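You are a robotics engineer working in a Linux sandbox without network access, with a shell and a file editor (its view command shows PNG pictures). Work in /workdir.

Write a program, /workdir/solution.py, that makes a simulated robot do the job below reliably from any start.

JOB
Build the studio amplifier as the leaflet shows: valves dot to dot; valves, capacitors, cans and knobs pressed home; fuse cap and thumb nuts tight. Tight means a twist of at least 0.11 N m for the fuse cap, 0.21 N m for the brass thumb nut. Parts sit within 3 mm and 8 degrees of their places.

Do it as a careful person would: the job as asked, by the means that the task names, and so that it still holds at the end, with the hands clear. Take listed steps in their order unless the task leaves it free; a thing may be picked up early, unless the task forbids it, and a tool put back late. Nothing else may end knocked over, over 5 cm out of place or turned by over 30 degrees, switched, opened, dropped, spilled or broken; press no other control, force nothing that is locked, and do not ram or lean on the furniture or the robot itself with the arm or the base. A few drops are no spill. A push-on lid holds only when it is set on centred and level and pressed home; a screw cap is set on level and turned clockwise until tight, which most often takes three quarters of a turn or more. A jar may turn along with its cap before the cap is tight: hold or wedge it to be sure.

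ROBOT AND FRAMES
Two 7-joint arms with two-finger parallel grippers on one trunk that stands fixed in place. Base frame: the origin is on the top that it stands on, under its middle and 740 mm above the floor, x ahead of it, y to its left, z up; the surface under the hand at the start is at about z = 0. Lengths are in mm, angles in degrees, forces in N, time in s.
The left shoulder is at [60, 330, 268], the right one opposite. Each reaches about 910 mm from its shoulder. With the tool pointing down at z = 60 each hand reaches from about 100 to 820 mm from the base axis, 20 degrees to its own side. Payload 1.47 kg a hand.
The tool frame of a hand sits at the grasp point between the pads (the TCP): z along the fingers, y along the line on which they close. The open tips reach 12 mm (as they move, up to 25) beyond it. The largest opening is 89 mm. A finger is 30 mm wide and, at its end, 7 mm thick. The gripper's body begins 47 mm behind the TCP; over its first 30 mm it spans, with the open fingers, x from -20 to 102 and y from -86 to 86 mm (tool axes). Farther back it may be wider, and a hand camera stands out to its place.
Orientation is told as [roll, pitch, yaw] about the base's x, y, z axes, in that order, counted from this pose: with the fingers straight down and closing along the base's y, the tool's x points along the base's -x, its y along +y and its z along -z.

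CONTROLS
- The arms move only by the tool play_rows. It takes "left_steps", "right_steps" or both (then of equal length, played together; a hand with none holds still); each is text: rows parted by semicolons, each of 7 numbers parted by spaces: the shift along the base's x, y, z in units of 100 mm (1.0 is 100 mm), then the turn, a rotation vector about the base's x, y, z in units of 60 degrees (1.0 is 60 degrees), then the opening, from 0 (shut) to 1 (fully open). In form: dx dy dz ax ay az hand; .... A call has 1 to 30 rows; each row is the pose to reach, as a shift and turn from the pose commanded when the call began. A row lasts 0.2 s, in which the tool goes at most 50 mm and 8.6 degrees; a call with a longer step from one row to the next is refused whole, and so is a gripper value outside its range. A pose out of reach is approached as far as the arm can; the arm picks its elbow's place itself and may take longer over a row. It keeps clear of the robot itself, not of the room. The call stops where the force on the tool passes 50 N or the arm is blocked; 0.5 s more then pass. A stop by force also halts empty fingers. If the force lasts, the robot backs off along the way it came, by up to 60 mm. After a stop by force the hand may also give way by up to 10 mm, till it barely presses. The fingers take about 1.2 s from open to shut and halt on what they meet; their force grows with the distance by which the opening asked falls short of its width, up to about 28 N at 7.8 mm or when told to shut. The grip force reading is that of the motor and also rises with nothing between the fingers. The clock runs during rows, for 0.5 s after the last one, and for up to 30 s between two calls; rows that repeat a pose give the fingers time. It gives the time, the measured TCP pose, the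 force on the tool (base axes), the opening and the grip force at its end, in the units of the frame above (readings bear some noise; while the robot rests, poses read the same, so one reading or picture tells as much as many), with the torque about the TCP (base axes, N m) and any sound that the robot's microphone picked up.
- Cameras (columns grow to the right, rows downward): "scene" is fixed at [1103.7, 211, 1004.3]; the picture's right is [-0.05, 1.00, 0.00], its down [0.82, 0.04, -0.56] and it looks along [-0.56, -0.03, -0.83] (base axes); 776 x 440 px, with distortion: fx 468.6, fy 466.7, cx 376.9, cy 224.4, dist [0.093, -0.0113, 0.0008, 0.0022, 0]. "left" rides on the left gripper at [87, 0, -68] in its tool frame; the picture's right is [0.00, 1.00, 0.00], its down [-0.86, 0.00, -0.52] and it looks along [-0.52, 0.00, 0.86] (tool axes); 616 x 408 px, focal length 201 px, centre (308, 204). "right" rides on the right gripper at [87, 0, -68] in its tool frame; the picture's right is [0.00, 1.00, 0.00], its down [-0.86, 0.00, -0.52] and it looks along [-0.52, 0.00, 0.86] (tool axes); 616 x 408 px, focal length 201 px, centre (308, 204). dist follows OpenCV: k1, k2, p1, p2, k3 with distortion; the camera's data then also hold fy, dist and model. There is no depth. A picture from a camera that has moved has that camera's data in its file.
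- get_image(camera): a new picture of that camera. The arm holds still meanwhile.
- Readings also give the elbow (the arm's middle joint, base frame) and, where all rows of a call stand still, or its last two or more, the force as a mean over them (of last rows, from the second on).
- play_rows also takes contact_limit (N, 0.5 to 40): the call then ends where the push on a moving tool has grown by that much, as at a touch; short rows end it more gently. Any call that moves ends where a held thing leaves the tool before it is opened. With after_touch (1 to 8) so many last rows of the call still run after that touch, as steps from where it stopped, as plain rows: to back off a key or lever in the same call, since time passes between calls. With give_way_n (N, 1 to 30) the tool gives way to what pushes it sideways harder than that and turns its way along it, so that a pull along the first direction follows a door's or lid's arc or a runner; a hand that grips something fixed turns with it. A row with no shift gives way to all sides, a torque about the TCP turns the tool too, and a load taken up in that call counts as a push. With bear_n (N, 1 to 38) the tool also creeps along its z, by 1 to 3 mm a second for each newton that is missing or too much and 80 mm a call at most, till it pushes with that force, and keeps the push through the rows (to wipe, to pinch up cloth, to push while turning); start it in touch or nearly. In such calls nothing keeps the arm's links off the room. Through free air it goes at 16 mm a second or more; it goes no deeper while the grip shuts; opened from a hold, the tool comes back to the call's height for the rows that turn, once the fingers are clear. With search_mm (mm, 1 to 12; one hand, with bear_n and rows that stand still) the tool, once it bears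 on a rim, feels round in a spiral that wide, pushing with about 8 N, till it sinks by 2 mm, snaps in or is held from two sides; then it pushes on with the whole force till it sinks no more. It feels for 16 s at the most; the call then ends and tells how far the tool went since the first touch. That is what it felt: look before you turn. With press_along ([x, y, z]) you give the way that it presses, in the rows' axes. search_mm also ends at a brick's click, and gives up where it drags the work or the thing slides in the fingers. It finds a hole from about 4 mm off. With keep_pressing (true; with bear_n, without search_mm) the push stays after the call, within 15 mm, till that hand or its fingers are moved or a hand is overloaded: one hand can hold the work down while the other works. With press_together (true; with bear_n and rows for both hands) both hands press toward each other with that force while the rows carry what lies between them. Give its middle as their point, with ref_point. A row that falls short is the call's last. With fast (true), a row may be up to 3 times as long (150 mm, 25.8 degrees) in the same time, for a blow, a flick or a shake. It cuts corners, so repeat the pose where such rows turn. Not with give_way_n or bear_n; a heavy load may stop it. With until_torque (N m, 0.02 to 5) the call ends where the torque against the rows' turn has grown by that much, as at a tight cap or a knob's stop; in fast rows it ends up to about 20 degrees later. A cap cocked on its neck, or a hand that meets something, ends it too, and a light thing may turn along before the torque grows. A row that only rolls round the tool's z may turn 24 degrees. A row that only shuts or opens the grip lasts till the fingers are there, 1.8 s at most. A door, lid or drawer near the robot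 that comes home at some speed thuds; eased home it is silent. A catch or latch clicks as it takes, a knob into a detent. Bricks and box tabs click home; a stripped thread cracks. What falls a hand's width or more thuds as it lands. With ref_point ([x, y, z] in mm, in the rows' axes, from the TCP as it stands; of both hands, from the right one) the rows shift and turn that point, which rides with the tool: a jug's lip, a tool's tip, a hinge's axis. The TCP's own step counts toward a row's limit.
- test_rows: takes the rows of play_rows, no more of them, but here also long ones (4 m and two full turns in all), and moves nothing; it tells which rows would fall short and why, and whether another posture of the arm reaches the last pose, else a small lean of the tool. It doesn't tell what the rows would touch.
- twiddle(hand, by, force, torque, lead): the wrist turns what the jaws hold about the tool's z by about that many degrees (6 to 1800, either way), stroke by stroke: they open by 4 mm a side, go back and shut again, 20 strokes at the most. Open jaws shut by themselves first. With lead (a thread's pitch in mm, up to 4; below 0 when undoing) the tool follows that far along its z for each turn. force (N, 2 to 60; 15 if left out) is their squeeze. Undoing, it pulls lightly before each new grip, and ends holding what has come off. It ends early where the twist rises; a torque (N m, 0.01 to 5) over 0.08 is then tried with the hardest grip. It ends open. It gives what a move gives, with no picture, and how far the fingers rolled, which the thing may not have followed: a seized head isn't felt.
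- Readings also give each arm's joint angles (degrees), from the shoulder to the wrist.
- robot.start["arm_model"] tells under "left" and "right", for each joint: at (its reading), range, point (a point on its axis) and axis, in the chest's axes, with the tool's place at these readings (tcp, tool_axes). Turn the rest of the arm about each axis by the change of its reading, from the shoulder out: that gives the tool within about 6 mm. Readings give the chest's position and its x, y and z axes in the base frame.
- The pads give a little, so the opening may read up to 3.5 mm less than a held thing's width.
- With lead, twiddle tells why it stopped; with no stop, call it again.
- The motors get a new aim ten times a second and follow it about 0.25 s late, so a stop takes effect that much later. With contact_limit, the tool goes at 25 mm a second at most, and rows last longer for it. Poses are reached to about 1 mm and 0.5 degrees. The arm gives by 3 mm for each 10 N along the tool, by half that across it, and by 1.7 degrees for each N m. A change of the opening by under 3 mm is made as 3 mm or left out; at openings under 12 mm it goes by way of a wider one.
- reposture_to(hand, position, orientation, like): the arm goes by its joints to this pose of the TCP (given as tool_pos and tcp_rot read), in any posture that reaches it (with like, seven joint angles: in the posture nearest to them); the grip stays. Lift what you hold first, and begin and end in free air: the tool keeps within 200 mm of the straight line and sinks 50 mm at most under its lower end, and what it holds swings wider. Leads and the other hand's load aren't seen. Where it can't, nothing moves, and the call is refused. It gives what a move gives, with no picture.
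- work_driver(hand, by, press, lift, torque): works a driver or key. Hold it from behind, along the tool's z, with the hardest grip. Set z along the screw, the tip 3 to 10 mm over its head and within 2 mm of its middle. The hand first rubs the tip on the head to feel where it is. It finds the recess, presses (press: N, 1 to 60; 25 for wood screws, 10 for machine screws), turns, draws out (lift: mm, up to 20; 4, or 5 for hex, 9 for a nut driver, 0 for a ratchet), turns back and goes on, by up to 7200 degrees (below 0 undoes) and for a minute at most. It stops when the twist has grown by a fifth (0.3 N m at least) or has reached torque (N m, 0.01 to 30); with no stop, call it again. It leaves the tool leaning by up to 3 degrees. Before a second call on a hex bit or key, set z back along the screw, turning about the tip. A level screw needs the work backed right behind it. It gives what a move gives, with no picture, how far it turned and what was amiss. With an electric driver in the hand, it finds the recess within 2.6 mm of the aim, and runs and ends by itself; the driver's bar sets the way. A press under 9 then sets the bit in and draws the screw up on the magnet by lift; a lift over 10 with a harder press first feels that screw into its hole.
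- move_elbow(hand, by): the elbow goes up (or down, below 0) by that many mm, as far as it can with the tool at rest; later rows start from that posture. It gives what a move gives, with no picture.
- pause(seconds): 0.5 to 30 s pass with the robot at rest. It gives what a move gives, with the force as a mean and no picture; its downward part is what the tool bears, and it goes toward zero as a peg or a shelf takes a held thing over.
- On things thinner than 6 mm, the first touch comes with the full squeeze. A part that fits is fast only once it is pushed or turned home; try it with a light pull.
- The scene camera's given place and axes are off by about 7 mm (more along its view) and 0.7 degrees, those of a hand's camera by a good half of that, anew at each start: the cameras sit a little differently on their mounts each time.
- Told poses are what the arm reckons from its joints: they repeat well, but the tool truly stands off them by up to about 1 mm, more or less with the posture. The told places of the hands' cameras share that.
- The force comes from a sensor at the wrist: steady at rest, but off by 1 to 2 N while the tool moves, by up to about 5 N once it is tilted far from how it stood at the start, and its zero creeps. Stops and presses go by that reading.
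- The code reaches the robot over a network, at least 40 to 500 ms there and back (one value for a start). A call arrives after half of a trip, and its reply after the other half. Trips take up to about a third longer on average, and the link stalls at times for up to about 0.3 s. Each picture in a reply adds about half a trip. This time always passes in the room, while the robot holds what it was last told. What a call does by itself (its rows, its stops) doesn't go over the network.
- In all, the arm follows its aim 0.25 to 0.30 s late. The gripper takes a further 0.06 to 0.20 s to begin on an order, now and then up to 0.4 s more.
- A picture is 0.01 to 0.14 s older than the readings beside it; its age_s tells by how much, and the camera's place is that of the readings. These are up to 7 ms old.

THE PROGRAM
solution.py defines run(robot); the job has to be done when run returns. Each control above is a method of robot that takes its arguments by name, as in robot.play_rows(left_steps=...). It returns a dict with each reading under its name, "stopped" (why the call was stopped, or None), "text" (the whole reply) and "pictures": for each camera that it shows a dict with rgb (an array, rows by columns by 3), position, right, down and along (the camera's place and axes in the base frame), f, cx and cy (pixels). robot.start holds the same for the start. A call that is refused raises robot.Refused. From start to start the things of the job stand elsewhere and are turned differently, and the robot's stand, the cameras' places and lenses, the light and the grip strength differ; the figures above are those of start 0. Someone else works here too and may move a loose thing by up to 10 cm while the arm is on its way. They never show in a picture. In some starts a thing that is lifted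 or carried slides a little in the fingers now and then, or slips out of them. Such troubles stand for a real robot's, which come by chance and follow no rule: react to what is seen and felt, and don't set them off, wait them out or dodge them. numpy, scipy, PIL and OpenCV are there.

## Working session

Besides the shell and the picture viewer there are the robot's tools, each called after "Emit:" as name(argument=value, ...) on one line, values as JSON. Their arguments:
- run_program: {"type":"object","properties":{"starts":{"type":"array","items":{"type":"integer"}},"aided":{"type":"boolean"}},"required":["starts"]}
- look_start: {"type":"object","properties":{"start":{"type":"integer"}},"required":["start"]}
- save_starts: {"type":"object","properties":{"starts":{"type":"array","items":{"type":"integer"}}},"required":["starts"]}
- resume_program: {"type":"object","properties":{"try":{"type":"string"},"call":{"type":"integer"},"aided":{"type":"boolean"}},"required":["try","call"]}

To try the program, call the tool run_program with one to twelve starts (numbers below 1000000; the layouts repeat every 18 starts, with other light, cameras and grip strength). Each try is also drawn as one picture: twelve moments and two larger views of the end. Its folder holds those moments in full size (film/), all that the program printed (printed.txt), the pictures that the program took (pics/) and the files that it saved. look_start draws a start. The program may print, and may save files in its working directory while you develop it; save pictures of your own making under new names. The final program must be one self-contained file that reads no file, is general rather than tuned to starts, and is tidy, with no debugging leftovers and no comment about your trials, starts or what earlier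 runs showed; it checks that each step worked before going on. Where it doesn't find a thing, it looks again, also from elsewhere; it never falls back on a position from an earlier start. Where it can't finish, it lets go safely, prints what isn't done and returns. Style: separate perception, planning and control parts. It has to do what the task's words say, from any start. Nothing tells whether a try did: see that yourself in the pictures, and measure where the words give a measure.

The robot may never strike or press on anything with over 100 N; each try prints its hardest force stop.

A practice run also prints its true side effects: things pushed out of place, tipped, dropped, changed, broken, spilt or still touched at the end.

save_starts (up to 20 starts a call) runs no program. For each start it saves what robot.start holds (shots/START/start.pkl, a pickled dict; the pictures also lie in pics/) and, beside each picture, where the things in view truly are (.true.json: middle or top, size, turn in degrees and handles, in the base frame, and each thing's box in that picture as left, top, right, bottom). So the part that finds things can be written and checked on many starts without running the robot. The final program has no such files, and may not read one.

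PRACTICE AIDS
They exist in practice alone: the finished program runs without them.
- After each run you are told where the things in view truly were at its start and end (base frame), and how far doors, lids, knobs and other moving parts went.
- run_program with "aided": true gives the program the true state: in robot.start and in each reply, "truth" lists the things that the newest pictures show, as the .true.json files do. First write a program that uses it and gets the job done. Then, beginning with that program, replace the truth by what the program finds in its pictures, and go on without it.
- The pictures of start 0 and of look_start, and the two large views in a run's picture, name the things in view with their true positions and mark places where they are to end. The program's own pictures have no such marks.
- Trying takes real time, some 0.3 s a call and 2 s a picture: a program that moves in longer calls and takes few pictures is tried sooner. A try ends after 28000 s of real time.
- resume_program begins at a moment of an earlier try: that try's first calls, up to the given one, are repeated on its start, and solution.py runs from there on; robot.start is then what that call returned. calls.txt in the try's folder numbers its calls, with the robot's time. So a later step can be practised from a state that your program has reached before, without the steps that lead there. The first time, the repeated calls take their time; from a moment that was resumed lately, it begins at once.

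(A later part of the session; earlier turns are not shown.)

```bash
cd /workdir; cat src/30_kit.py; cat src/35_parts.py
```

```text
# ======================================================================================================================
# Dimensions: the kit
# ======================================================================================================================

@dataclass
class Edges:
    """Points on a body's edges, each with the edge's direction, the normals of the two faces that meet there, and
    the side on which the picture is brighter (zero where that is not known)."""
    points: np.ndarray
    tangents: np.ndarray
    faces: np.ndarray
    brighter: np.ndarray

    @staticmethod
    def join(pieces):
        return Edges(*(np.concatenate([getattr(piece, name) for piece in pieces]) for name in Edges.__annotations__))

    @staticmethod
    def circle(centre, radius, brighter=0, faces=((0, 1), (0, 1)), spacing=3.0):
        """A level circle; brighter is +1 for outside, and each face is given as its (outward, upward) normal."""
        count = max(8, int(2 * np.pi * radius / spacing))
        out = spokes(np.arange(count) * 360 / count)
        normals = np.stack([a * out + b * Z for a, b in faces], axis=1)
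        return Edges(np.array(centre) + radius * out, np.cross(Z, out), normals, brighter * out)

    @staticmethod
    def rectangle(half_length, half_width, height, brighter=0, faces=((0, 1), (0, 1)), spacing=6.0):
        pieces = []
        for out, distance, half in zip(spokes([0, 90, 180, 270]), [half_length, half_width] * 2,
                                       [half_width, half_length] * 2):
            along = np.cross(Z, out)
            points = distance * out + height * Z + np.arange(spacing / 2 - half, half, spacing)[:, None] * along
            each = np.ones((len(points), 1))
            normals = np.stack([each * (a * out + b * Z) for a, b in faces], axis=1)
            pieces.append(Edges(points, each * along, normals, each * brighter * out))
        return Edges.join(pieces)

    def where(self, chosen):
        return Edges(self.points[chosen], self.tangents[chosen], self.faces[chosen], self.brighter[chosen])

    def facing(self, eye):
        """The edges that a convex body shows to an eye given in its own frame."""
        return self.where(np.einsum("nfk,nk->nf", self.faces, unit(eye - self.points)).max(axis=1) > 0.12)


# The chassis' frame stands on the bench under its middle, with x toward the fuse holder and y toward the back.
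PLATE = 50.0
CAPACITOR_SOCKETS = [(-22, 68), (34, 68)]
DRIVER_SOCKETS = [(-135, -68), (-70, -68)]
OUTPUT_SOCKETS = [(0, 0), (62, 0)]
RECTIFIER_SOCKET = (-62, 0)
SHAFTS = [(-8, -68), (40, -68), (88, -68)]
FUSE_HOLDER = (140, -68)
POSTS = [(100, 0), (-100, 0)]
OPEN_RINGS = [*CAPACITOR_SOCKETS, *OUTPUT_SOCKETS, RECTIFIER_SOCKET]
RING_RADII = (16.8, 22.3)

CHASSIS_SHAPES = [Solid.box((-170, -105, 0), (170, 105, PLATE)),
                  Solid.box((-156, 40, PLATE), (-75, 100, 122)), Solid.box((84, 41, PLATE), (156, 99, 116)),
                  Solid.cylinder(*FUSE_HOLDER, PLATE, 77, 8.5),
                  *(Solid.cylinder(*at, PLATE, 59, 18.5) for at in DRIVER_SOCKETS),
                  *(Solid.cylinder(*at, PLATE, 66, 3) for at in SHAFTS),
                  *(Solid.cylinder(*at, PLATE, 166, 6) for at in POSTS),
                  *(Solid.cylinder(*at, 166, 183, 3) for at in POSTS)]


def printed_edges():
    """What is printed on the chassis' plate: its border, the rings round the sockets and the dots before them."""
    pieces = [Edges.rectangle(167.7, 102.6, PLATE, -1)]
    pieces += [Edges.circle((*at, PLATE), RING_RADII[0], -1) for at in OPEN_RINGS]
    pieces += [Edges.circle((*at, PLATE), RING_RADII[1], +1) for at in OPEN_RINGS + DRIVER_SOCKETS]
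    for x, y in [*OUTPUT_SOCKETS, RECTIFIER_SOCKET, *DRIVER_SOCKETS]:
        pieces.append(Edges.circle((x, y - 25, PLATE), 3.9, -1))
    return Edges.join(pieces)


@dataclass(eq=False)
class Fixture:
    """The chassis or a tray. Its first shape is the box on whose top parts may rest."""
    shapes: list
    edges: Edges
    holes: list = ()
    pose: np.ndarray = None

    @property
    def solids(self):
        return [shape.placed(self.pose) for shape in self.shapes]

    @property
    def top(self):
        return self.shapes[0].top

    def at(self, pose):
        return replace(self, pose=pose)


def tray(half_length, half_width, holes=()):
    rim = Edges.rectangle(half_length, half_width, TRAY_TOP, faces=((0, 1), (1, 0)))
    return Fixture([Solid.box((-half_length, -half_width, 0), (half_length, half_width, TRAY_TOP))],
                   Edges.join([rim, *(Edges.circle((x, y, TRAY_TOP), 9, +1, spacing=2) for x, y in holes)]), holes)


TRAY_TOP = 20.0
CHASSIS = Fixture(CHASSIS_SHAPES, printed_edges())
VALVE_TRAY = tray(105, 140, [(-75, -100), (0, -100), (75, -100), (-40, 0), (50, 0), (-60, 100), (30, 100)])
SMALL_TRAY = tray(120, 150)

class Curve:
    """A smooth surface of revolution, given by (radius, height) pairs from the bottom up."""

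    def __init__(self, *profile, brighter=+1):
        profile = np.array(profile, float)
        self.profile, self.brighter = profile, brighter
        run = np.r_[0, np.cumsum(norm(np.diff(profile, axis=0)))]
        at = np.linspace(0, run[-1], int(run[-1] / 2.5) + 2)
        rings = np.stack([np.interp(at, run, column) for column in profile.T], axis=1)
        slope = unit(np.gradient(rings, axis=0))[:, None, :, None]
        out = spokes(np.arange(0, 360, 10))
        self.points = rings[:, None, :1] * out + rings[:, None, 1:] * Z
        self.normals = slope[:, :, 1] * out - slope[:, :, 0] * Z

    def contour(self, eye):
        """Where the surface turns away from an eye."""
        table = np.dstack([np.sum(self.normals * (eye - self.points), axis=-1), self.points, self.normals])
        found = []
        for a, b in ((table[:-1], table[1:]), (table, np.roll(table, 1, axis=1))):
            crossing = a[..., 0] * b[..., 0] < 0
            a, b = a[crossing], b[crossing]
            found.append(a + (b - a) * (a[:, :1] / (a[:, :1] - b[:, :1])))
        points, normals = np.split(np.concatenate(found)[:, 1:], 2, axis=1)
        return Edges(points, unit(np.cross(normals, points - eye)), np.stack([normals] * 2, axis=1),
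                     self.brighter * normals)


def dome(radius, height, top):
    return [(radius * np.cos(a), height + (top - height) * np.sin(a)) for a in np.linspace(0, 1.45, 8)]


def top_rim(radius, height):
    return Edges.circle((0, 0, height), radius, faces=((0, 1), (1, 0)), spacing=2.5)


def bottom_rim(radius, height, brighter=+1):
    return Edges.circle((0, 0, height), radius, brighter, faces=((0, -1), (1, 0)), spacing=2.5)


def waist(radius, height):
    return Edges.circle((0, 0, height), radius, faces=((1, 0), (1, 0)), spacing=2.5)


def disc(radius, height, brighter=0, x=0):
    return Edges.circle((x, 0, height), radius, brighter, spacing=2.0)


def underside(radius, height, brighter=0):
    return Edges.circle((0, 0, height), radius, brighter, faces=((0, -1), (0, -1)), spacing=1.5)


@dataclass
class Mark:
    """What tells which way round a part is: points that show lighter than some others beside them."""
    light: np.ndarray
    dark: np.ndarray
    normal: np.ndarray
    least_contrast: float
    band: tuple              # the heights between which the part's outline lies near the mark

    @property
    def face(self):
        return ("foot", "side", "top")[int(self.normal[2]) + 1]


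def dot(radius):
    """The white dot on a valve's base."""
    def patch(*sizes):
        flat = np.concatenate([size * spokes(np.arange(0, 360, 30)) for size in sizes])
        return radius * spokes(np.degrees(flat[:, 0] / radius) - 90) + (29.6 + flat[:, 1:2]) * Z

    return Mark(patch(1.2, 2.8), patch(6, 7), -Y, 0.12, (14, 42))


def beside(points, shift):
    return np.vstack([points + shift, points - shift])


POINTER_LINE = np.array([(0, y, 18.45) for y in np.arange(3.5, 8.1, 0.75)])
POINTER = Mark(beside(POINTER_LINE, 1.8 * X), POINTER_LINE, Z, 0.03, (17, 19))
PIN_LINES = beside(np.arange(0, 10)[:, None] * Z, 6 * X)
PINS = Mark(PIN_LINES, np.vstack([beside(PIN_LINES, 3 * X), beside(PIN_LINES, 3 * Y)]), -Z, 0.08, (12, 30))


@dataclass(eq=False)
class Kind:
    """A sort of part. Its frame has its origin at its foot, z along its axis and a valve's dot toward -y."""
    name: str
    solids: list
    curves: list
    rims: list
    cues: list               # (point, colour): what pictures show there; the first one is searched for
    shows: float             # the least share of its outline that a close picture of it shows
    sunk: float = 0.0        # how deep it stands in a tray's hole
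    mark: Mark = None
    vague_cues: list = None  # cues that show however it lies, but tell it only from what has not changed

    @cached_property
    def height(self):
        return max(solid.top for solid in self.solids)

    @cached_property
    def radius(self):
        return max(solid.half[1] for solid in self.solids)

    @property
    def width(self):
        return 2 * self.radius

    def radius_at(self, heights):
        """The radius of its smooth sides, and zero where there are none."""
        return np.max([np.interp(heights, *curve.profile.T[::-1], left=0, right=0) for curve in self.curves], axis=0)

    def marked_on(self, *faces):
        return self.mark is not None and self.mark.face in faces

    @property
    def keyed(self):
        """Whether its socket takes it only the right way round."""
        return self.marked_on("side", "foot")

    @property
    def invertible(self):
        """Whether it can stand on its head, and is then the wrong way up."""
        return self not in (FUSE, GUARD) and not self.marked_on("side")

    def around(self, point, margin):
        """Points round a point of its axis, this far outside the part."""
        reach = np.max([solid.half for solid in self.solids], axis=0) + margin
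        return point + np.maximum(reach, 0) * spokes([0, 90, 180, 270])

    def hull(self, margin):
        rings = [self.around(share * self.height * Z, margin) for share in (0.4, 0.75)]
        return np.vstack([*rings, -margin * Z, (self.height + margin) * Z])

    def outline(self, eye):
        return Edges.join([rim.facing(eye) for rim in self.rims] + [curve.contour(eye) for curve in self.curves])


def stack(*steps):
    """Cylinders on one another, each as (radius, top), from the foot up."""
    return [Solid.cylinder(0, 0, bottom, top, radius)
            for bottom, (radius, top) in zip([0] + [top for _, top in steps], steps)]


def on_axis(*cues):
    return [(height * Z, colour) for height, colour in cues]


KNOB = Kind("knob", stack((13, 18)), [Curve((12.5, 0), (12.5, 15))],
            [bottom_rim(12.6, 0.6), disc(9.2, 17.9, -1), underside(3, 0, +1)],
            on_axis((5, "dim"), (18, "brass")), 0.38, mark=POINTER)
FUSE = Kind("fuse", stack((5, 38)), [Curve((4.8, 0), (4.8, 37), brighter=0)],
            [top_rim(4.8, 37.6), bottom_rim(4.8, 0.5, 0)],
            on_axis((35, "detail"), (26, "detail"), (17, "detail")), 0.24, sunk=15)
CAP = Kind("fuse cap", stack((12.7, 26)), [Curve((12.4, 0), (12.4, 25))],
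           [top_rim(12.4, 25.6), bottom_rim(12.4, 0.5, 0), underside(9, 0, +1)],
           on_axis((13, "red"), (3, "red"), (23, "red")), 0.36)
CAPACITOR = Kind("capacitor", stack((9, 13), (16.5, 85)), [Curve((15.7, 18), (15.7, 84))],
                 [top_rim(15.9, 84), disc(13.2, 85), waist(16, 19.6), bottom_rim(16.2, 14.3)],
                 on_axis((48, "blue"), (30, "blue"), (66, "blue"), (13, "dark")), 0.36, sunk=13, mark=PINS)
DRIVER = Kind("driver valve", stack((9, 14), (14.5, 38), (13.5, 80)),
              [Curve((14.1, 15), (14.1, 38)), Curve((13.4, 38), *dome(13.5, 68, 80.4))],
              [bottom_rim(14.2, 15), top_rim(14.4, 38.3), waist(12.8, 41.2), disc(9.8, 69.5), disc(11.8, 75)],
              on_axis((26, "dark"), (48, "dim"), (58, "dim"), (72, "detail")), 0.25, sunk=14, mark=dot(14.0))
CAN = Kind("shield can", stack((21.8, 74)), [Curve((20.7, 0), (20.7, 74), brighter=0)],
           [top_rim(20.9, 74), disc(7.7, 74, +1), bottom_rim(20.8, 0.6, 0), underside(18.8, 0, +1)],
           [(74 * Z, "dark"), *((74 * Z + 15 * out, "metal") for out in spokes([0, 90, 180, 270]))], 0.31,
           vague_cues=on_axis((37, "metal"), (10, "metal"), (64, "metal")))
OUTPUT = Kind("output valve", stack((9, 14), (16.5, 45), (22.5, 98), (15, 117)),
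              [Curve((16.4, 15), (16.4, 39)),
               Curve((15, 39), (16.8, 50), (20.8, 66), (22.6, 79), (20.9, 88), (15.6, 98), *dome(14.3, 104, 118))],
              [bottom_rim(16.4, 15), top_rim(16.3, 39.4), waist(15, 42.5), disc(12, 97.8), disc(12.8, 111.8)],
              on_axis((26, "brown"), (58, "dim"), (76, "dim"), (108, "detail")), 0.23, sunk=14, mark=dot(16.5))
RECTIFIER = Kind("rectifier valve", stack((9, 14), (16.5, 39), (18, 107)),
                 [Curve((16.4, 15), (16.4, 39)), Curve((15.2, 39), (18.1, 47), *dome(18, 91, 108))],
                 [bottom_rim(16.4, 15), top_rim(16.2, 39.5), waist(15.5, 41), disc(12, 90.8), disc(15.5, 101)],
                 on_axis((26, "red"), (58, "dim"), (74, "dim"), (98, "detail")), 0.23, sunk=14, mark=dot(16.5))
GUARD = Kind("valve guard", [Solid.box((-116, -28, 0), (116, 28, 21))], [],
             [Edges.rectangle(116, 28, 21, faces=((0, 1), (1, 0)), spacing=4),
              *(disc(3.6, 21, x=x) for x, _ in POSTS)],
             [(np.array([x, y, 18.0]), "dim") for x in (0, -110, 110) for y in (0, -20, 20)], 0.4)
NUT = Kind("thumb nut", stack((14.3, 16)), [Curve((14, 7), (14, 15), brighter=0)],
           [top_rim(13.8, 15.5), bottom_rim(13.9, 7, 0), disc(3, 15.9, +1), underside(3, 0, +1), underside(6.5, 0)],
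           [(13 * Z, "brass"), *((16 * Z + 9 * out, "brass") for out in spokes([0, 90, 180, 270]))], 0.22)

STOCK = {VALVE_TRAY: [CAPACITOR, DRIVER, OUTPUT] * 2 + [RECTIFIER],
         SMALL_TRAY: [KNOB] * 3 + [FUSE, CAP, GUARD] + [CAN, NUT] * 2}
```

```bash
cd /workdir; cat src/50_finding.py src/55_bench.py
```

```text
# ======================================================================================================================
# Perception: loose parts
# ======================================================================================================================

@dataclass(eq=False)
class Part:
    kind: Kind
    pose: np.ndarray
    score: float = 1.0
    examined: bool = False   # whether it has been looked at closely from all round
    oriented: bool = False   # whether it is known which way round it is
    failed: tuple = ()       # the grasps to which the hands found no way

    @property
    def axis(self):
        return self.pose[:3, 2]

    @property
    def middle(self):
        return place(self.pose, self.kind.height / 2 * Z)

    @property
    def upright(self):
        return angle_between(self.axis, Z) < 6

    @property
    def doubtful(self):
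        return not self.examined and (self.score < 0.22 or not self.upright)

    def doubt(self):
        """Takes note that it may not be as it was seen."""
        self.examined, self.score = False, 0.0

    @property
    def solids(self):
        return [solid.placed(self.pose) for solid in self.kind.solids]

    @property
    def span(self):
        """Its size between the pads, for a part that is given in a tool's frame."""
        return self.kind.height if abs(self.axis[1]) > 0.7 else self.kind.width

    def tried(self, side, grips):
        """Which of these grips are like one that has failed with this arm."""
        alike = np.zeros(len(grips), bool)
        for grasp in self.failed:
            alike |= (grasp.side == side) & (angle_between(grips[:, :3, 1:3].transpose(0, 2, 1), grasp.grip[:3, 1:3].T).max(axis=1) < 40)
        return alike

    def rested(self, level):
        """The part as it would come to stand or lie on a surface at this height."""
        standing = abs(self.axis[2]) > 0.7
        axis = np.sign(self.axis[2]) * Z if standing else unit(self.axis * (1, 1, 0))
        middle = np.r_[self.middle[:2], level + (self.kind.height / 2 if standing else self.kind.radius)]
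        return replace(self, pose=pose_of(middle - self.kind.height / 2 * axis, least_turn(self.axis, axis) @ self.pose[:3, :3]))

    def overlaps(self, solids):
        """Whether it would have to lie inside these solids."""
        kind = self.kind
        radius = min(kind.radius, (kind.height - kind.sunk) / 2, 14)
        core = np.linspace(kind.sunk + radius, kind.height - radius, 6)[:, None] * Z
        return clearance(solids, place(self.pose, core)).min() < radius - 5

    def rests_on(self, solids):
        """Whether it is at these solids, neither in the air nor inside them; it may be slipped over a thinner one."""
        skin = np.concatenate([solid.skin(8) for solid in self.solids])
        outside = [solid for solid in solids if not (self.upright and 0 < solid.rounding < self.kind.radius - 2
                                                     and norm((solid.pose[:3, 3] - self.middle)[:2]) < 4)]
        return clearance(solids, skin).min() < 6 and not self.overlaps(outside)

    def change_in(self, views, solids):
        """How much (0 to 1) the near ones of these views have changed where the part should be."""
        core = place(self.pose, np.linspace(self.kind.sunk + 3, self.kind.height - 3, 6)[:, None] * Z)
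        changes = [view.at(view.changes.astype(np.float32), core)[view.sees(core, solids)]
                   for view in views if norm(view.eye - self.middle) < 520]
        return np.concatenate([[0], *changes]).mean()


class ColourVolume:
    """For every cell of a block of space, how far the views that see it agree on each colour."""
    CELL = 4.0

    def __init__(self, views, solids, centre, half_span):
        self.origin = np.r_[centre[:2] - half_span, -7.0]
        self.shape = np.r_[2 * np.broadcast_to(half_span, 2) // self.CELL, 42].astype(int)
        self.compared = any(view.changes.min() < 1 for view in views)
        depths = [ndimage.minimum_filter(view.depths(solids, 4), 2) for view in views]
        self.agreement = np.zeros((self.shape.prod(), len(COLOURS)), np.uint8)
        for first in range(0, len(self.agreement), 50000):
            slab = np.arange(first, min(first + 50000, len(self.agreement)))
            self.agreement[slab] = self.poll(self.cells(slab).astype(np.float32), views, depths)

    def cells(self, indices):
        return self.origin + self.CELL * np.stack(np.unravel_index(indices, self.shape), axis=-1)

    @staticmethod
    def poll(cells, views, depths):
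        votes, total = np.zeros((len(cells), len(COLOURS)), np.float32), np.full(len(cells), 0.6, np.float32)
        for view, depth in zip(views, depths):
            pose = view.pose.astype(np.float32)
            local = (cells - pose[:3, 3]) @ pose[:3, :3]
            pixels = local[:, :2] * (view.focal / np.maximum(local[:, 2:], 1)) + view.centre.astype(np.float32)
            seen = np.flatnonzero(view.contains(pixels) & (local[:, 2] > 60))
            seen = seen[view.read(depth, pixels[seen] / 4) > local[seen, 2] - 3]
            aslant = ramp(norm(cells[seen, :2] - pose[:2, 3]) / pose[2, 3], -0.1, 0.45)
            weight = aslant * np.minimum(1.1, 1.4 * view.focal / local[seen, 2]) ** 2
            votes[seen] += view.read(view.colours, pixels[seen]) * weight[:, None]
            total[seen] += weight
        return np.rint(votes / total[:, None])

    def read(self, points, colour):
        cells = np.clip(np.rint((points - self.origin) / self.CELL).astype(int), 0, self.shape - 1)
        return self.agreement[np.ravel_multi_index(np.moveaxis(cells, -1, 0), self.shape), COLOURS.index(colour)] / 255

    def cues(self, kind):
        return self.compared and kind.vague_cues or kind.cues

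    def likeness(self, kind, feet, axes):
        """How well a kind's colours show, and how well its shape matches what has changed, for parts at these places."""
        def at(points, colour):
            return self.read(feet[..., None, :] + points @ np.swapaxes(axes, -1, -2), colour).mean(axis=-1)

        cues, floor = self.cues(kind), 0.4 if self.compared else 0.1
        shown = np.exp(np.mean([np.log(at(point[None], colour) + floor) for point, colour in cues], axis=0)) - floor
        shape = (at(kind.hull(-5), "any") - 0.6 * at(kind.hull(8), "any")) / 0.4 if self.compared else 1
        return np.maximum(shown - 0.4 * at(kind.around(cues[0][0], 7), cues[0][1]), 0) * np.maximum(shape, 0)

    def guesses(self, kind, ways, count, ground):
        """The likeliest distinct poses of a kind that rests in one of these ways."""
        point, colour = self.cues(kind)[0]
        columns = self.agreement[:, COLOURS.index(colour)].reshape(-1, self.shape[2]).max(axis=1)
        plan = self.cells(np.flatnonzero(columns > 0.15 * 255) * self.shape[2]) * (1, 1, 0)
        level, found = ground(plan), []
        for axes, height in ways:
            cues = plan + (level + height + (axes @ point)[2])[:, None] * Z
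            feet = cues[(level + height >= 0) & (self.read(cues, colour) > 0.15)] - axes @ point
            scores = self.likeness(kind, feet, axes)
            best = np.argsort(-scores)[:3000 // len(ways) + 30]
            found += [Part(kind, pose_of(feet[i], axes), scores[i]) for i in best if scores[i] > 0.12]
        return self.distinct(found, count)

    def strays(self, kind, count):
        """The likeliest distinct poses of a kind that is caught on something, any way up, by narrowing rounds of trials."""
        (point, colour), chance = self.cues(kind)[0], np.random.default_rng(0)
        cells = np.flatnonzero(self.agreement[:, COLOURS.index(colour)] > 0.25 * 255)
        if not len(cells):
            return []
        cues, axes = self.cells(chance.choice(cells, 100000)), Rotation.from_quat(chance.normal(size=(100000, 4))).as_matrix()
        for spread in (1, 0.6, 0.3, 0):
            scores = self.likeness(kind, cues - axes @ point, axes)
            order = np.argsort(-scores)
            best = order[np.sort(np.unique(cues[order] // 16, axis=0, return_index=True)[1])[:8 * count]]
            found = [Part(kind, pose_of(cues[i] - axes[i] @ point, axes[i]), scores[i]) for i in best if scores[i] > 0.12]
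            steps = spread * chance.normal(size=(80, 1, 6)) * (np.arange(80) > 0)[:, None, None]
            cues = (cues[best] + 3 * steps[..., :3]).reshape(-1, 3)
            axes = (Rotation.from_rotvec(0.2 * steps[:, 0, 3:]).as_matrix()[:, None] @ axes[best]).reshape(-1, 3, 3)
        return self.distinct(found, count)

    def distinct(self, parts, count):
        """So many of the best-scored parts, leaving out those that nearly repeat a better one."""
        parts = sorted(parts, key=lambda part: -part.score)
        ends = np.array([[part.pose[:3, 3], place(part.pose, self.cues(part.kind)[-1][0])] for part in parts])
        chosen, free = [], np.ones(len(parts), bool)
        while free.any() and len(chosen) < count:
            best = int(np.argmax(free))
            chosen.append(parts[best])
            free &= norm(ends - ends[best]).max(axis=1) > min(16, 1.5 * parts[best].kind.radius)
        return chosen


def resting_ways(kind):
    """The axes and the height of the foot, in groups: a part stands (perhaps in a hole), stands on its head, lies,
    lies propped up, or leans."""
    def tilted(tilts, rises, step):
        return [(turn(Z, yaw) @ turn(Y, tilt), rise + kind.radius * np.sin(slant) - kind.height * min(np.cos(slant), 0))
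                for tilt, slant in zip(tilts, np.radians(tilts)) for rise in rises for yaw in range(0, 360, step)]

    if kind is GUARD:
        return [[(turn(Z, yaw), 0) for yaw in range(0, 180, 4)]]
    groups = [[(np.eye(3), -sunk) for sunk in {0, kind.sunk}], tilted([90], [0], 10), tilted([73, 90, 107], [4, 16], 15)]
    if kind.height > 75:
        groups.append([(turn(Z, yaw) @ turn(Y, tilt), height)
                       for yaw in range(0, 360, 12) for tilt in (22, 34, 48, 66) for height in (3, 10)])
    if kind.invertible:
        groups.append(tilted([180], [0], 360))
    return groups


def plausibility(axis):
    """Parts mostly stand or lie, and seldom lean."""
    return 1.0 if axis[2] > 0.9999 else 0.9 if abs(axis[2]) < 0.15 else 0.8


def fit_resting(part, views, solids, doubt):
    """Fits a part's outline to the views, moving it only as it can move while it rests as it does."""
    kind, pose = part.kind, part.pose
    if abs(part.axis[2]) > 0.9999:
        ways = freedom([doubt * X, doubt * Y], [doubt / 2 * Z] if kind is GUARD else [])
    elif abs(part.axis[2]) < 0.15:
        across = np.cross(Z, part.axis)
        ways = freedom([2 * doubt * part.axis, doubt * across, 0.7 * Z], [1.5 * doubt * Z, 1.5 * across],
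                       part.middle - pose[:3, 3])
    else:
        ways = freedom(doubt * np.eye(3), 1.5 * doubt * pose[:3, :2].T, part.middle - pose[:3, 3])
    return fit_outline(kind.outline, pose, views, solids, ways, (8, 4, 3) if doubt > 2 else (5, 3))


def fit_part(part, views, solids, doubt, rivals=()):
    """The part, or that one of its rivals, whose outline fits the views best, scored by how much of it shows."""
    fits = [fit_resting(guess, views, solids, doubt) for guess in (part, *rivals)]
    fit = max(fits, key=lambda fit: (fit.support - part.kind.shows) * fit.count)
    return Part(part.kind, fit.pose, fit.support * fit.count / (fit.count + 10))


def fit_held(part, tool, pivot, view, solids):
    """A part in the fingers where it fits a view best, and whether it has slid between the pads or swung about them.
    A barrel-shaped bulb may also rock from pad to pad."""
    (x, y, z), pivot = tool[:3, :3].T, pivot - part.pose[:3, 3]
    fits = []
    for slid, reaches in ((1, (5, 3)), (6, (18, 8, 4, 3))):
        rock = 1.2 * slid if part.kind is OUTPUT else 0.4
        ways = freedom([slid * x, 0.4 * y, slid * z], [1.4 * slid * y, rock * x, 0.4 * z], pivot)
        fits.append(fit_outline(part.kind.outline, part.pose, [view], solids, ways, reaches))
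    slid = fits[1].support > 1.2 * fits[0].support
    return Part(part.kind, fits[slid].pose, fits[slid].support), slid


def variants(part):
    """Poses that are easily mistaken for that of a part."""
    kind = part.kind
    pivot = place(part.pose, kind.cues[0][0]) if kind.height > 75 else part.middle
    if abs(part.axis[2]) > 0.9999 or kind is FUSE:
        poses = [swung(part.pose, turn(part.pose[:3, 0], 180), part.middle)] * kind.invertible
    elif abs(part.axis[2]) < 0.4:
        poses = [swung(part.pose, turn(np.cross(Z, part.axis), angle), pivot) for angle in (0, 180)]
        poses = [shifted(pose, share * kind.height * part.axis) for pose in poses for share in np.linspace(-0.25, 0.25, 6)]
    else:
        poses = [swung(part.pose, turn(axis, 10), pivot) for axis in spokes(np.arange(0, 360, 60))]
    return [Part(kind, pose) for pose in poses]


def fit_askew(part, views, solids):
    """The pose near that of a part, tilted and shifted any way, whose outline fits the views best."""
    chance, size = np.random.default_rng(0), max(part.kind.height / 2, part.kind.radius)
    for spread in (5, 5, 3):
        twists = spread * chance.normal(size=(8, 5))
        turns = Rotation.from_rotvec(1.2 / size * twists[:, 3:] @ part.pose[:3, :2].T).as_matrix()
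        poses = [shifted(swung(part.pose, rotation, part.middle), 0.7 * twist[:3]) for rotation, twist in zip(turns, twists)]
        part = fit_part(part, views, solids, 3, [Part(part.kind, pose) for pose in poses])
    return part


def fit_closely(part, views, solids, ground):
    """A part where close views show it: standing or lying on the ground, unless it is plainly otherwise."""
    sidesteps = [0 * X] if part.upright else np.outer((0, -0.6, 0.6), part.kind.radius * np.cross(Z, part.axis))
    rivals = [Part(part.kind, shifted(guess.pose, step)) for guess in variants(part) for step in sidesteps]
    seen = fit_part(part, views, solids, 3, rivals)
    if part.kind is GUARD or not part.doubtful and seen.score > part.kind.shows:
        return seen
    askew = fit_askew(seen, views, solids)
    settled = askew.rested(ground(askew.middle))
    rivals = [settled, *variants(settled), *[seen] * (plausibility(seen.axis) > 0.8)]
    resting = fit_part(rivals[0], views, solids, 3, rivals[1:])
    apart = norm(askew.middle - resting.middle) > 2.5 or angle_between(askew.axis, resting.axis) > 5
    return askew if apart and askew.score > 1.15 * resting.score else resting


def find_parts(wanted, views, solids, centre, half_span, ground):
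    """The parts that show within a square of the bench, as many of each kind as are wanted at the most."""
    volume = ColourVolume(views, solids, centre, half_span)

    def judge(guess, askew=False):
        near = sorted(views, key=lambda view: norm(view.eye - guess.middle) + 1e4 * ~view.sees(guess.middle, solids))[:5]
        part = fit_askew(guess, near, solids) if askew else fit_part(guess, near, solids, 3)
        if 0.97 < abs(part.axis[2]) < 0.9999 and not volume.compared:
            return Part(part.kind, part.pose, 0.0)
        likeness = min(volume.likeness(part.kind, part.pose[:3, 3], part.pose[:3, :3]), 1.3)
        part.score *= np.sqrt(likeness) * plausibility(part.axis) * part.rests_on(solids)
        return part

    def ranked(guesses):
        return sorted(map(judge, guesses), key=lambda part: -part.score)

    candidates = []
    for kind in dict.fromkeys(wanted):
        for rank, ways in enumerate(resting_ways(kind)):
            count = (60 if kind is FUSE else 20 if volume.compared else 3 * wanted.count(kind) + 3) // (2 if rank else 1)
            parts = ranked(volume.guesses(kind, ways, count, ground))
            if rank:
                parts += ranked(guess for part in parts[:2] if part.score > 0.08 for guess in variants(part))
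            candidates += parts
        if volume.compared and kind is not GUARD:
            candidates += [judge(part, askew=True) for part in ranked(volume.strays(kind, 24))[:3]]
    found, wanted = [], list(wanted)
    for part in sorted(candidates, key=lambda part: -part.score):
        if part.kind in wanted and part.score > 0.1 and not part.overlaps([s for other in found for s in other.solids]):
            wanted.remove(part.kind)
            found.append(part)
    return found


# ======================================================================================================================
# Perception: which way round a part is
# ======================================================================================================================

def mark_contrast(part, view, solids):
    """For each turn of the part about its axis, how plainly a view shows its mark there, and what that counts for."""
    mark = part.kind.mark

    def near_mark(eye):
        edges = part.kind.outline(eye)
        return edges.where((edges.points[:, 2] > mark.band[0]) & (edges.points[:, 2] < mark.band[1]))

    pose = fit_outline(near_mark, part.pose, [view], solids, freedom(1.5 * part.pose[:3, :2].T), (4, 3)).pose
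    turns = Rotation.from_euler("z", np.arange(360)[:, None], degrees=True).as_matrix().transpose(0, 2, 1)
    light, dark = place(pose, mark.light @ turns), place(pose, mark.dark @ turns)
    sight = view.eye - light.mean(axis=1)
    squareness = np.sum(unit(sight) * (mark.normal @ turns @ pose[:3, :3].T), axis=1)
    weight = ramp(squareness, 0.12, 0.6) * np.minimum(1, 170 / norm(sight)) ** 2 * view.sees(light.mean(axis=1), solids)
    return view.at(view.tones, light)[..., 0].mean(axis=1) - view.at(view.tones, dark)[..., 0].mean(axis=1), weight


def read_mark(part, views, solids, within=180):
    """By how much the part's frame has to turn about its axis to lie on its mark, or None if no mark shows."""
    contrasts, weights = zip(*(mark_contrast(part, view, solids) for view in views))
    plainness = np.sum(np.multiply(contrasts, weights), axis=0) / (np.sum(weights, axis=0) + 0.15)
    best = int(np.argmax(plainness * (np.abs(wrap(np.arange(360))) <= within)))
    if plainness[best] < part.kind.mark.least_contrast:
        return None
    hump = best + np.arange(-15, 16)
    return wrap(np.average(hump, weights=np.maximum(plainness[hump % 360] - 0.6 * plainness[best], 0)))

# ======================================================================================================================
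# Perception: what is known of the bench
# ======================================================================================================================

class Bench:
    """The chassis, the trays and the parts where they were last seen."""

    def __init__(self):
        self.chassis = None
        self.trays = {}          # by their models
        self.loose = []
        self.fitted = []         # in the chassis' frame

    @property
    def fixtures(self):
        return [self.chassis, *self.trays.values()] if self.chassis else []

    @property
    def assembly(self):
        return [Part(part.kind, self.chassis.pose @ part.pose) for part in self.fitted]

    def solids(self, without=None):
        things = [*self.fixtures, *self.assembly, *(part for part in self.loose if part is not without)]
        return [BENCH, *MAST, *COLUMNS, *(solid for thing in things for solid in thing.solids)]

    def obstacles(self, without=None):
        """The solids, and the room that the hands keep out of: all that is low till both trays have been surveyed,
        and then the strip behind the work where the leaflet leans."""
        if len(self.trays) < len(STOCK):
            return [*self.solids(), Solid.box((-200, -900, 0), (1200, 900, 195))]
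        valves, small = self.trays[VALVE_TRAY], self.trays[SMALL_TRAY]
        along = small.pose[:3, 3] - valves.pose[:3, 3]
        frame = pose_of(valves.pose[:3, 3] + along / 2, turn(Z, bearing(along)))
        rear = unplace(frame, small.solids[0].skin(300))[:, 1].max()
        strip = Solid.box((-120, 0, -20), (norm(along) / 2 + 270, 60, 310))
        return [*self.solids(without), strip.placed(frame @ pose_of((rear + 45) * Y, turn(X, -28)))]

    def ground(self, points):
        """The height of what parts would rest on at these points."""
        level = np.zeros(points.shape[:-1])
        for fixture in self.fixtures:
            for shape in [shape for shape in fixture.shapes if shape.half[0] > 30]:
                level[shape.distance(unplace(fixture.pose, points * (1, 1, 0) + (shape.top - 1) * Z)) < 0] = shape.top
        return level

    def outside(self, points):
        """How far points lie outside the outline round all fixtures, within which there surely is bench."""
        corners = np.concatenate([fixture.solids[0].skin(400) for fixture in self.fixtures])
        sides = ConvexHull(corners[:, :2]).equations
        return (points[..., :2] @ sides[:, :2].T + sides[:, 2]).max(axis=-1)

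    @property
    def missing(self):
        kinds = [kind for kinds in STOCK.values() for kind in kinds]
        for part in [*self.loose, *self.fitted]:
            kinds.remove(part.kind)
        return kinds

    def tray_of(self, kind):
        return next(self.trays[model] for model, kinds in STOCK.items() if kind in kinds)

    def add(self, part):
        """Takes in a part that was found. Till its mark is read, it counts as packed square to its tray."""
        if not part.upright:
            level = unplace(part.pose, part.pose[:3, 3] + np.cross(Z, part.axis))
            part.pose = spun(part.pose, bearing(level) - 90)
        elif part.kind is not GUARD:
            part.pose = pose_of(part.pose[:3, 3], self.tray_of(part.kind).pose[:3, :3])
        self.loose.append(part)
```

```bash
cd /workdir; cat src/75_scout.py; cat src/90_job.py
```

```text
# ======================================================================================================================
# Control: looking
# ======================================================================================================================

TALLEST_LOOSE = 140.0


class Scout:
    """Takes the hands' cameras to where there is something to see, and keeps the bench up to date."""

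    def __init__(self, arms, bench):
        self.arms, self.bench = arms, bench
        self.album = []          # the views of the survey, each with its hand and that hand's pose
        self.first_places = {}   # the room that each part took up then

    def look_round(self, hand, centre, distance, spread=0 * X):
        """Views of a place from all round."""
        away, views = bearing(centre - SHOULDERS[hand.side]), []
        for heading, aside, further in (40, 0, 0), (110, 1, 40), (180, 0, -20), (250, -1, 40), (320, 0, 0):
            view = self.arms.look(hand, overviews(centre + aside * spread, away + heading, distance + further), TALLEST_LOOSE)
            if view:
                views.append(view)
                if len(self.bench.trays) < len(STOCK):
                    self.album.append((copy(view), hand, hand.pose))
        return views

    def look_again(self):
        """The views of the survey, taken anew."""
        bench, views = self.bench, []
        left = [solid for part, solids in self.first_places.items() for solid in solids
                if part.kind in bench.missing and part not in bench.loose]
        for earlier, hand, pose in self.album:
            view = self.arms.look(self.arms.use(hand.side), [pose], TALLEST_LOOSE)
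            if view:
                view.compare(earlier, left)
                views.append(view)
        return views

    def survey(self, pictures):
        """Finds the chassis, the trays and the parts, and learns how the hands' cameras sit."""
        bench, scene = self.bench, View(pictures["scene"], Mount())
        guess = spot_chassis([scene, *(hand.view(pictures[side]) for side, hand in self.arms.hands.items())])
        sides = ["right", "left"]
        for side in sides * 2:
            hand = self.arms.use(side)
            views = self.locate_chassis(hand, guess, calibrate=True)
            guess = bench.chassis.pose
            hand.mount.white, scene.mount.white = white_of(bench.chassis, views), white_of(bench.chassis, [scene])
            for model, poses in spot_trays([*views, scene], bench.solids()).items():
                if model not in bench.trays and nearest_side(poses[0][:3, 3]) == side:
                    self.survey_tray(hand, model, poses, views)
            if len(bench.trays) == len(STOCK) and side == sides[-1]:
                return
        raise Setback("the trays are not to be seen")

    def locate_chassis(self, hand, guess, calibrate=False):
        """Finds the chassis near a guess, or else anywhere ahead; returns the views that show it."""
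        for ahead in ((450, 0), (450, 250), (450, -250), (650, 0)):
            pose = pose_of((*ahead, 0)) if guess is None else guess
            views = self.look_round(hand, place(pose, PLATE * Z), 300, 50 * pose[:3, 0])
            if guess is not None and len(views) > 2:
                error = hand.mount.error
                fit = fit_fixture(CHASSIS.at(guess), views, [], 10, calibrate)
                if fit.support > 0.45:
                    self.bench.chassis = self.bench.chassis or CHASSIS.at(fit.pose)
                    self.bench.chassis.pose = fit.pose
                    return views
                hand.mount.error = error
            guess = spot_chassis(views)
        raise Setback("the chassis is not to be seen")

    def survey_tray(self, hand, model, guesses, views):
        bench = self.bench
        views = views + self.look_round(hand, place(guesses[0], TRAY_TOP * Z), 330)
        bench.trays[model] = fit_tray(model, guesses, views, bench.solids())

        def beside_chassis(points):
            level = bench.ground(points)
            return np.where(level < PLATE, level, -100)

        for part in find_parts(STOCK[model], views, bench.solids(), bench.trays[model].pose[:3, 3], 300, beside_chassis):
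            part.oriented = part.kind is CAPACITOR and part.upright and 0 < part.pose[2, 3] < TRAY_TOP - 5
            bench.add(part)
            self.first_places[part] = part.solids

    def take_stock(self, near=()):
        """Makes sure of the doubtful parts, and looks for the missing ones: wherever the bench has changed since the
        survey, then at the given places, then further out."""
        bench = self.bench
        for part in [part for part in bench.loose if part.doubtful]:
            self.examine(part)
        if bench.missing:
            views = self.look_again()
            for part in [part for part in bench.loose if part.change_in(views, bench.solids(without=part)) > 0.4]:
                part.doubt()
                self.examine(part)
            self.search(views, bench.chassis.pose[:3, 3], 600)
        middles = [bench.tray_of(kind).pose[:3, 3] for kind in bench.missing[:1]] + [bench.chassis.pose[:3, 3]]
        for centre in [*near, *middles, *(middle + 220 * out for middle in middles for out in spokes([0, 90, 180, 270]))]:
            if bench.missing:
                self.search(self.look_round(self.arms.use(nearest_side(centre)), np.r_[centre[:2], TRAY_TOP], 300), centre, 220)

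    def search(self, views, centre, half_span):
        """Takes a closer look at whatever may be a missing part in these views."""
        bench = self.bench
        for part in find_parts(3 * bench.missing, views, bench.solids(), centre, half_span, bench.ground) if views else []:
            if part.kind in bench.missing:
                bench.add(part)
                self.examine(part)

    def examine(self, part):
        """Looks at a loose part closely from three sides, and strikes it off if it is not there."""
        kind, solids = part.kind, self.bench.solids(without=part)
        point = place(part.pose, (30 if kind.marked_on("side") and part.upright else kind.height / 2) * Z)
        views = []
        for side in sorted(SHOULDERS, key=lambda side: side != nearest_side(self.bench.tray_of(kind).pose[:3, 3])):
            if len(views) < 2 and 200 < norm((SHOULDERS[side] - point)[:2]) < 950:
                hand, away = self.arms.use(side), bearing(point - SHOULDERS[side])
                shots = (self.arms.look(hand, close_ups(point, away + heading, solids), TALLEST_LOOSE) for heading in (-115, 0, 115))
                views += [view for view in shots if view]
        seen = fit_closely(part, views, solids, self.bench.ground) if views else part
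        if seen.score < kind.shows:
            self.bench.loose.remove(part)
            return False
        part.pose, part.score, part.examined = seen.pose, seen.score, True
        if views and part.upright and kind.marked_on("side", "top"):
            angle = read_mark(part, views, solids)
            part.pose, part.oriented = spun(part.pose, angle or 0), angle is not None
        return True

    def confirm(self, part, view):
        """Brings a loose part up to date from a view; False if the view does not show it there."""
        kind, solids = part.kind, self.bench.solids(without=part)
        seen = fit_part(part, [view], solids, 2.5 if part.upright else 1)
        if seen.score < kind.shows * (0.6 if part.examined else 1):
            return False
        if part.upright and kind.marked_on("side", "top"):
            angle = read_mark(seen, [view], solids, 40 if kind.keyed and part.oriented else 180)
            if angle is not None and (abs(angle) > 14 or not part.oriented):
                seen.pose, part.oriented = spun(seen.pose, angle), True
        part.pose = seen.pose
        return True

    def check_load(self, hand, view):
        """Brings the held part up to date from a view of its own hand."""
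        load, solids = hand.load, self.bench.solids()
        pads = place(hand.pose, (fingertip(hand.opening) - 8) * Z)
        seen, slid = fit_held(Part(load.kind, hand.pose @ hand.taken), hand.pose, pads, view, solids)
        if seen.score < 0.6 * load.kind.shows:
            return False
        load.pose = inverse(hand.pose) @ seen.pose
        if slid:
            hand.taken = load.pose
        if load.kind.marked_on("side", "top") and seen.upright:
            angle = read_mark(seen, [view], solids, 25 if load.oriented else 180)
            if angle is not None and (abs(angle) > 7 or not load.oriented):
                hand.reorient(angle)
            elif angle is not None and load.kind.keyed:
                load.pose = spun(load.pose, angle / 2)
        return True

    def read_pointer(self, hand, knob):
        """By how much a knob between a hand's open fingers is turned from the pose given for it."""
        view, solids = hand.view(), self.bench.solids()
        return read_mark(fit_part(knob, [view], solids, 2), [view], solids, 60) or 0

    def finds_holder_empty(self, hand):
        """Whether the fuse holder's mouth shows black to a hand over it."""
        view, mouth = hand.view(), place(self.bench.chassis.pose, [(*FUSE_HOLDER, height) for height in range(77, 88)])
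        return view.sees(mouth).all() and view.at(view.colours, mouth)[:, COLOURS.index("dim")].mean() > 0.85 * 255

    def line_up(self, hand, spot, doubt, sidestep=0):
        """Sees the held part and the fixture that is to take it, stepping aside to look past a large part.
        False if the fixture does not show where it was."""
        tool, fixture, views = hand.pose, spot.fixture, [hand.view()]
        self.check_load(hand, views[0])
        if spot.flat:
            return True
        views[0].blind += hand.held.solids
        if sidestep:
            views += filter(None, [self.arms.look(hand, [shifted(tool, way * sidestep * tool[:3, 1])]) for way in (1, -1)])
            self.arms.go(hand, tool)
        fit = fit_fixture(fixture, views, self.bench.solids(), doubt)
        found = fit.support > 0.35 and fit.count > 60
        if found:
            fixture.pose = fit.pose
        return found

    def read_key(self, hand):
        """Shows the held part to the other hand's camera, side after side, till it is known which way round it is."""
        arms, other = self.arms, self.arms.other(hand)
        for roll in (0, 100, -100):
            tool = first_free(hand.linkage, showing_poses(hand.side, roll), hand.opening, arms.obstacles(hand), load=hand.cargo)
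            if tool is not None:
                arms.go(hand, tool)
                view = arms.look(other, facing_poses(hand.held))
                arms.park(other)
                angle = read_mark(hand.held, [view], []) if view else None
                if angle is not None:
                    return hand.reorient(angle)

# ======================================================================================================================
# The job
# ======================================================================================================================

STEPS = [*((KNOB, at) for at in SHAFTS),
         (FUSE, FUSE_HOLDER), (CAP, FUSE_HOLDER),
         *((CAPACITOR, at) for at in CAPACITOR_SOCKETS),
         *((DRIVER, at) for at in DRIVER_SOCKETS),
         *((CAN, at) for at in DRIVER_SOCKETS),
         (RECTIFIER, RECTIFIER_SOCKET), *((OUTPUT, at) for at in reversed(OUTPUT_SOCKETS)),
         (GUARD, (0, 0)),
         *((NUT, at) for at in POSTS)]
ATTEMPTS = 7


def persist(step, recover):
    """Does a step, recovering from setbacks and trying again; tells whether it was done."""
    for attempt in range(ATTEMPTS):
        try:
            if attempt:
                recover()
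            step()
            return True
        except Setback as setback:
            print(f"Setback: {setback}.")
            if isinstance(setback, Impasse):
                break
    return False


def run(robot):
    bench = Bench()
    arms = Arms(robot, bench)
    scout = Scout(arms, bench)
    fitter = Fitter(arms, scout, bench)
    undone = list(STEPS)
    if persist(lambda: scout.survey(robot.start["pictures"]), lambda: None) and persist(scout.take_stock, lambda: None):
        while undone and persist(lambda: fitter.fit(*undone[0]), fitter.recover):
            undone.pop(0)
    for hand in arms.hands.values():
        if hand.load:
            persist(fitter.recover, lambda: None)
        persist(lambda: arms.park(hand), hand.withdraw)
    print("Not done: " + ", ".join(kind.name for kind, _ in undone) + "." if undone else "The amplifier is built.")
```

```bash
cd /workdir; ls runs/015_start112 | head; cat see.py; sed -n 1,80p runs/015_start112/log.txt | cut -c1-160 | grep -v "^ *call\|play_rows" | head -60
```

```text
calls.txt
film
film.png
log.txt
p001_l_survey.pkl
p002_r_survey.pkl
p003_r_survey.pkl
p004_r_survey.pkl
p005_r_survey.pkl
p006_r_survey.pkl
from dr import *
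def run_views(d,pat):
    M=mounts(d) or {}
    for f in sorted(glob.glob(d+'/p[0-9]*.pkl'))[::-1]:
        s={'l':'left','r':'right'}[os.path.basename(f).split('_')[1]]
        if s not in M: p=pickle.load(open(f,'rb'));M[s]=Mount(p['error'],p['white'])
        if len(M)==2: break
    if isinstance(pat,str): names=[os.path.basename(f) for f in sorted(glob.glob(f'{d}/p{pat}*.pkl'))]
    else: names=[os.path.basename(glob.glob(f'{d}/p{n:03d}_*')[0]) for n in pat]
    return [one(d,n,M) for n in names]
def D(s,run='014'): return f'/workdir/runs/{run}_start{s}'
def best(V,P,n=3):
    P=np.array(P,float);V=[v for v in V if v.contains(v.project(P)[None])[0] and unplace(v.pose,P)[2]>0]
    return sorted(V,key=lambda v:norm(v.eye-P))[:n]
  pic p001_l_survey.pkl call0
  pic p002_r_survey.pkl call0
  #1 t3 l play12 fast p[451.  396.8 420.1] h-217.1 l0.3 F[ 0.1 -0.1  0.1] T[0.01, 0.01, 0.0] w88.7 q[ 18 -14 -23  99  -6  95 -42]
  #2 t6 l play8 fast p[477.1 563.3 419.3] h-74.3 l0.3 F[-0.2  0.3 -0.1] T[-0.03, -0.04, -0.01] w88.7 q[ -1   4 -29  81   2  96  75]
  #3 t7 l play4 fast p[469.9 620.2 419.8] h-29.9 l0.0 F[-0.1 -0.1  0.2] T[0.02, -0.02, 0.0] w88.7 q[ -6  10 -35  75   6  97 111]
  #4 t10 r play8 fast p[436.6  43.5 301.8] h-141.8 l0.4 F[0.2 0.  0.8] T[0.01, 0.02, 0.0] w88.7 q[37 10  9 93 -2 77  8]
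  #5 t12 r play8 fast p[402.6 107.8 255.9] h-265.7 l0.2 F[0.2 0.1 0. ] T[-0.01, 0.03, 0.0] w88.7 q[ 50  16   2  92   0  72 138]
  pic p003_r_survey.pkl call6
  #7 t14 r play5 fast p[485.1 163.3 292.2] h-195.8 l0.2 F[ 0.2  0.  -0.2] T[-0.01, 0.02, 0.0] w88.7 q[44 43 11 46 -7 92 68]
  pic p004_r_survey.pkl call8
  #9 t16 r play5 fast p[415.2 164.1 238.3] h-125.7 l0.6 F[ 0.2 -0.1  0. ] T[0.01, 0.03, 0.0] w88.7 q[ 37  29  23  79 -11  74   6]
  pic p005_r_survey.pkl call10
  #11 t18 r play5 fast p[335.5 149.8 292.4] h-55.6 l0.4 F[0.  0.4 0. ] T[-0.07, 0.0, 0.0] w88.7 q[ 30  18  37  87 -11  78 -57]
  pic p006_r_survey.pkl call12
  #13 t20 r play4 fast p[335.4 109.6 400.2] h-55.6 l0.1 F[ 0.1  0.1 -0.2] T[-0.02, 0.02, 0.0] w88.7 q[ 28  13  37  75  -8  94 -61]
  #14 t23 r repo1  p[366.4 133.9 399.8] h14.3 l0.1 F[ 0.1  0.3 -0.1] T[-0.05, 0.01, 0.0] w88.7 q[  55   20    2   62   -1   98 -137]
  #15 t24 r play5 fast p[366.7 134.2 256.1] h14.2 l0.2 F[ 0.   0.2 -0.2] T[-0.03, -0.01, 0.0] w88.7 q[  53   16    4   92   -1   72 -137]
  pic p007_r_survey.pkl call16
CHASSIS right 5 0.71 at[399. 138.   0.  45.   0.] [-3.2 -3.2  2. ] [-0. -0.  0.]
  #17 t30 r play8 fast p[296.7 -39.2 255. ] h-126.2 l0.2 F[0.1 0.  0.1] T[0.0, 0.02, 0.0] w88.7 q[ 50 -19   1 132   0  67  -3]
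  #18 t32 r play8 fast p[ 211.7 -174.1  253.5] h-249.2 l0.3 F[0.1 0.2 0. ] T[-0.03, 0.01, 0.0] w88.7 q[ 23 -58  16 154  14  83  99]
  pic p008_r_survey.pkl call19
  #20 t34 r play5 fast p[ 256.  -145.8  289.5] h-193.7 l0.1 F[ 0.   0.1 -0.1] T[-0.02, 0.0, 0.0] w88.7 q[ 36 -42   5 142   3  80  53]
  pic p009_r_survey.pkl call21
  #22 t36 r play5 fast p[216.8 -97.2 235.7] h-124.1 l0.1 F[ 0.1 -0.1 -0.2] T[0.02, 0.0, 0.0] w88.7 q[ 58 -39  -2 149  -1  70   1]
  pic p010_r_survey.pkl call23
  #24 t38 r play5 fast p[157.4 -79.  290. ] h-54.0 l0.5 F[ 0.3 -0.1  0. ] T[0.01, 0.05, 0.0] w88.7 q[ 79 -43  -7 142  -5  80 -52]
  pic p011_r_survey.pkl call25
  #26 t41 r play5 fast p[ 148.1 -131.5  253.4] h1.0 l0.2 F[0.1 0.2 0.1] T[-0.02, 0.02, 0.0] w88.7 q[ 92 -58 -18 154 -15  84 -97]
  pic p012_r_survey.pkl call27
  #28 t61 r play14 fast p[ 369.2 -194.9  420.2] h-137.8 l0.4 F[ 0.   0.3 -0.1] T[-0.05, 0.0, 0.0] w88.7 q[ 51 -26 -19 108  -8  96 -10]
  #29 t64 r play9 fast p[ 491.9 -475.8  420.2] h83.7 l0.4 F[ 0.   0.  -0.1] T[-0.01, -0.01, 0.0] w88.7 q[ 18  -2 -36  87  -1  94  79]
  #30 t66 r play5 fast p[ 470.8 -618.6  420.2] h29.7 l0.1 F[ 0.2  0.1 -0.1] T[-0.02, 0.03, 0.0] w88.7 q[  7  12 -51  75  10  97 109]
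  #31 t69 l play8 fast p[498.6 367.8 419.4] h-172.1 l0.4 F[ 0.3 -0.3  0.2] T[0.03, 0.05, -0.01] w88.7 q[ 10  -5 -14  91  -2  94   4]
  #32 t71 l play8 fast p[402.4 167.1 420. ] h45.7 l0.1 F[-0.3 -0.4  0.4] T[0.06, -0.04, 0.0] w88.7 q[  38  -17  -10  102   -3   94 -106]
  #33 t73 l play8 fast p[365.  131.9 256. ] h10.4 l0.2 F[-0.2  0.   0.3] T[0.01, -0.03, 0.0] w88.7 q[  46  -22  -11  133   -5   68 -133]
  pic p013_l_survey.pkl call34
  #35 t76 l play5 fast p[426.  122.5 292.4] h80.6 l0.1 F[-0.2 -0.2  0. ] T[0.03, -0.03, 0.0] w88.7 q[ 35 -11  -5 118  -1  73 -69]
  pic p014_l_survey.pkl call36
  #37 t78 l play5 fast p[422.4 125.  237.8] h-209.5 l0.2 F[-0.2  0.   0.2] T[0.0, -0.03, 0.0] w88.7 q[ 28 -10   1 126   0  64   0]
  pic p015_l_survey.pkl call38
  #39 t80 l play5 fast p[402.4 135.8 293. ] h-139.5 l0.4 F[-0.2  0.1  0.2] T[0.0, -0.02, 0.0] w88.7 q[ 21 -16   8 123   2  74  68]
  pic p016_l_survey.pkl call40
  #41 t82 l play5 fast p[386.8 170.7 255.8] h-69.8 l0.4 F[-0.1 -0.1  0.2] T[0.02, -0.01, 0.0] w88.7 q[ 12 -22  12 134   5  68 132]
  pic p017_l_survey.pkl call42
CHASSIS left 5 0.71 at[399.6 138.2   0.   44.7   0. ] [-1.3 -5.6  2.9] [-0.3 -0.   0.2]
  #43 t88 l play8 fast p[509.2 213.7 254.7] h-208.7 l0.1 F[-0.3  0.   0.1] T[0.01, -0.04, 0.0] w88.7 q[ 19  -2  -4 115   0  67 -14]
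  #44 t90 l play8 fast p[602.7 281.2 253.4] h38.0 l0.1 F[-0.3 -0.1  0.1] T[0.02, -0.04, 0.0] w88.7 q[   8   14   -3   96    1   71 -137]
  pic p018_l_survey.pkl call45
  #46 t93 l play5 fast p[660.2 249.8 290.8] h-251.7 l0.2 F[-0.2  0.   0.5] T[0.01, -0.02, 0.0] w88.7 q[ 17  27 -13  71   6  82 -67]
  pic p019_l_survey.pkl call47
  #48 t95 l play5 fast p[678.6 308.2 235. ] h-182.0 l0.0 F[-0.2  0.1  0.3] T[0.0, -0.02, 0.0] w88.7 q[ 18  32 -23  75  12  76  -7]
  pic p020_l_survey.pkl call49
  #50 t97 l play5 fast p[663.2 368.9 289.6] h-112.2 l0.1 F[-0.1  0.   0.1] T[0.0, -0.01, 0.0] w88.7 q[ 21  31 -38  71  18  84  54]
  pic p021_l_survey.pkl call51
  #52 t99 l play4 fast p[643.  367.5 400.6] h-112.2 l0.2 F[-0.4  0.1  0.3] T[-0.01, -0.05, 0.01] w88.7 q[ 14  33 -36  47  19 104  56]
  #53 t101 l repo1  p[605.1 341.3 400.3] h-42.0 l0.0 F[-0.4  0.2  0.6] T[-0.03, -0.03, 0.0] w88.7 q[  0  17  -2  66   0  96 136]
  #54 t103 l play5 fast p[605.  341.3 253.2] h-42.0 l0.1 F[-0.1 -0.1  0.2] T[0.01, -0.01, 0.0] w88.7 q[  1  14  -2  96   0  71 136]
  pic p022_l_survey.pkl call55
FOUND capacitor 0.47 [ 369.7 -177.3   17.2] [ 0.7  0.7 -0. ]
```

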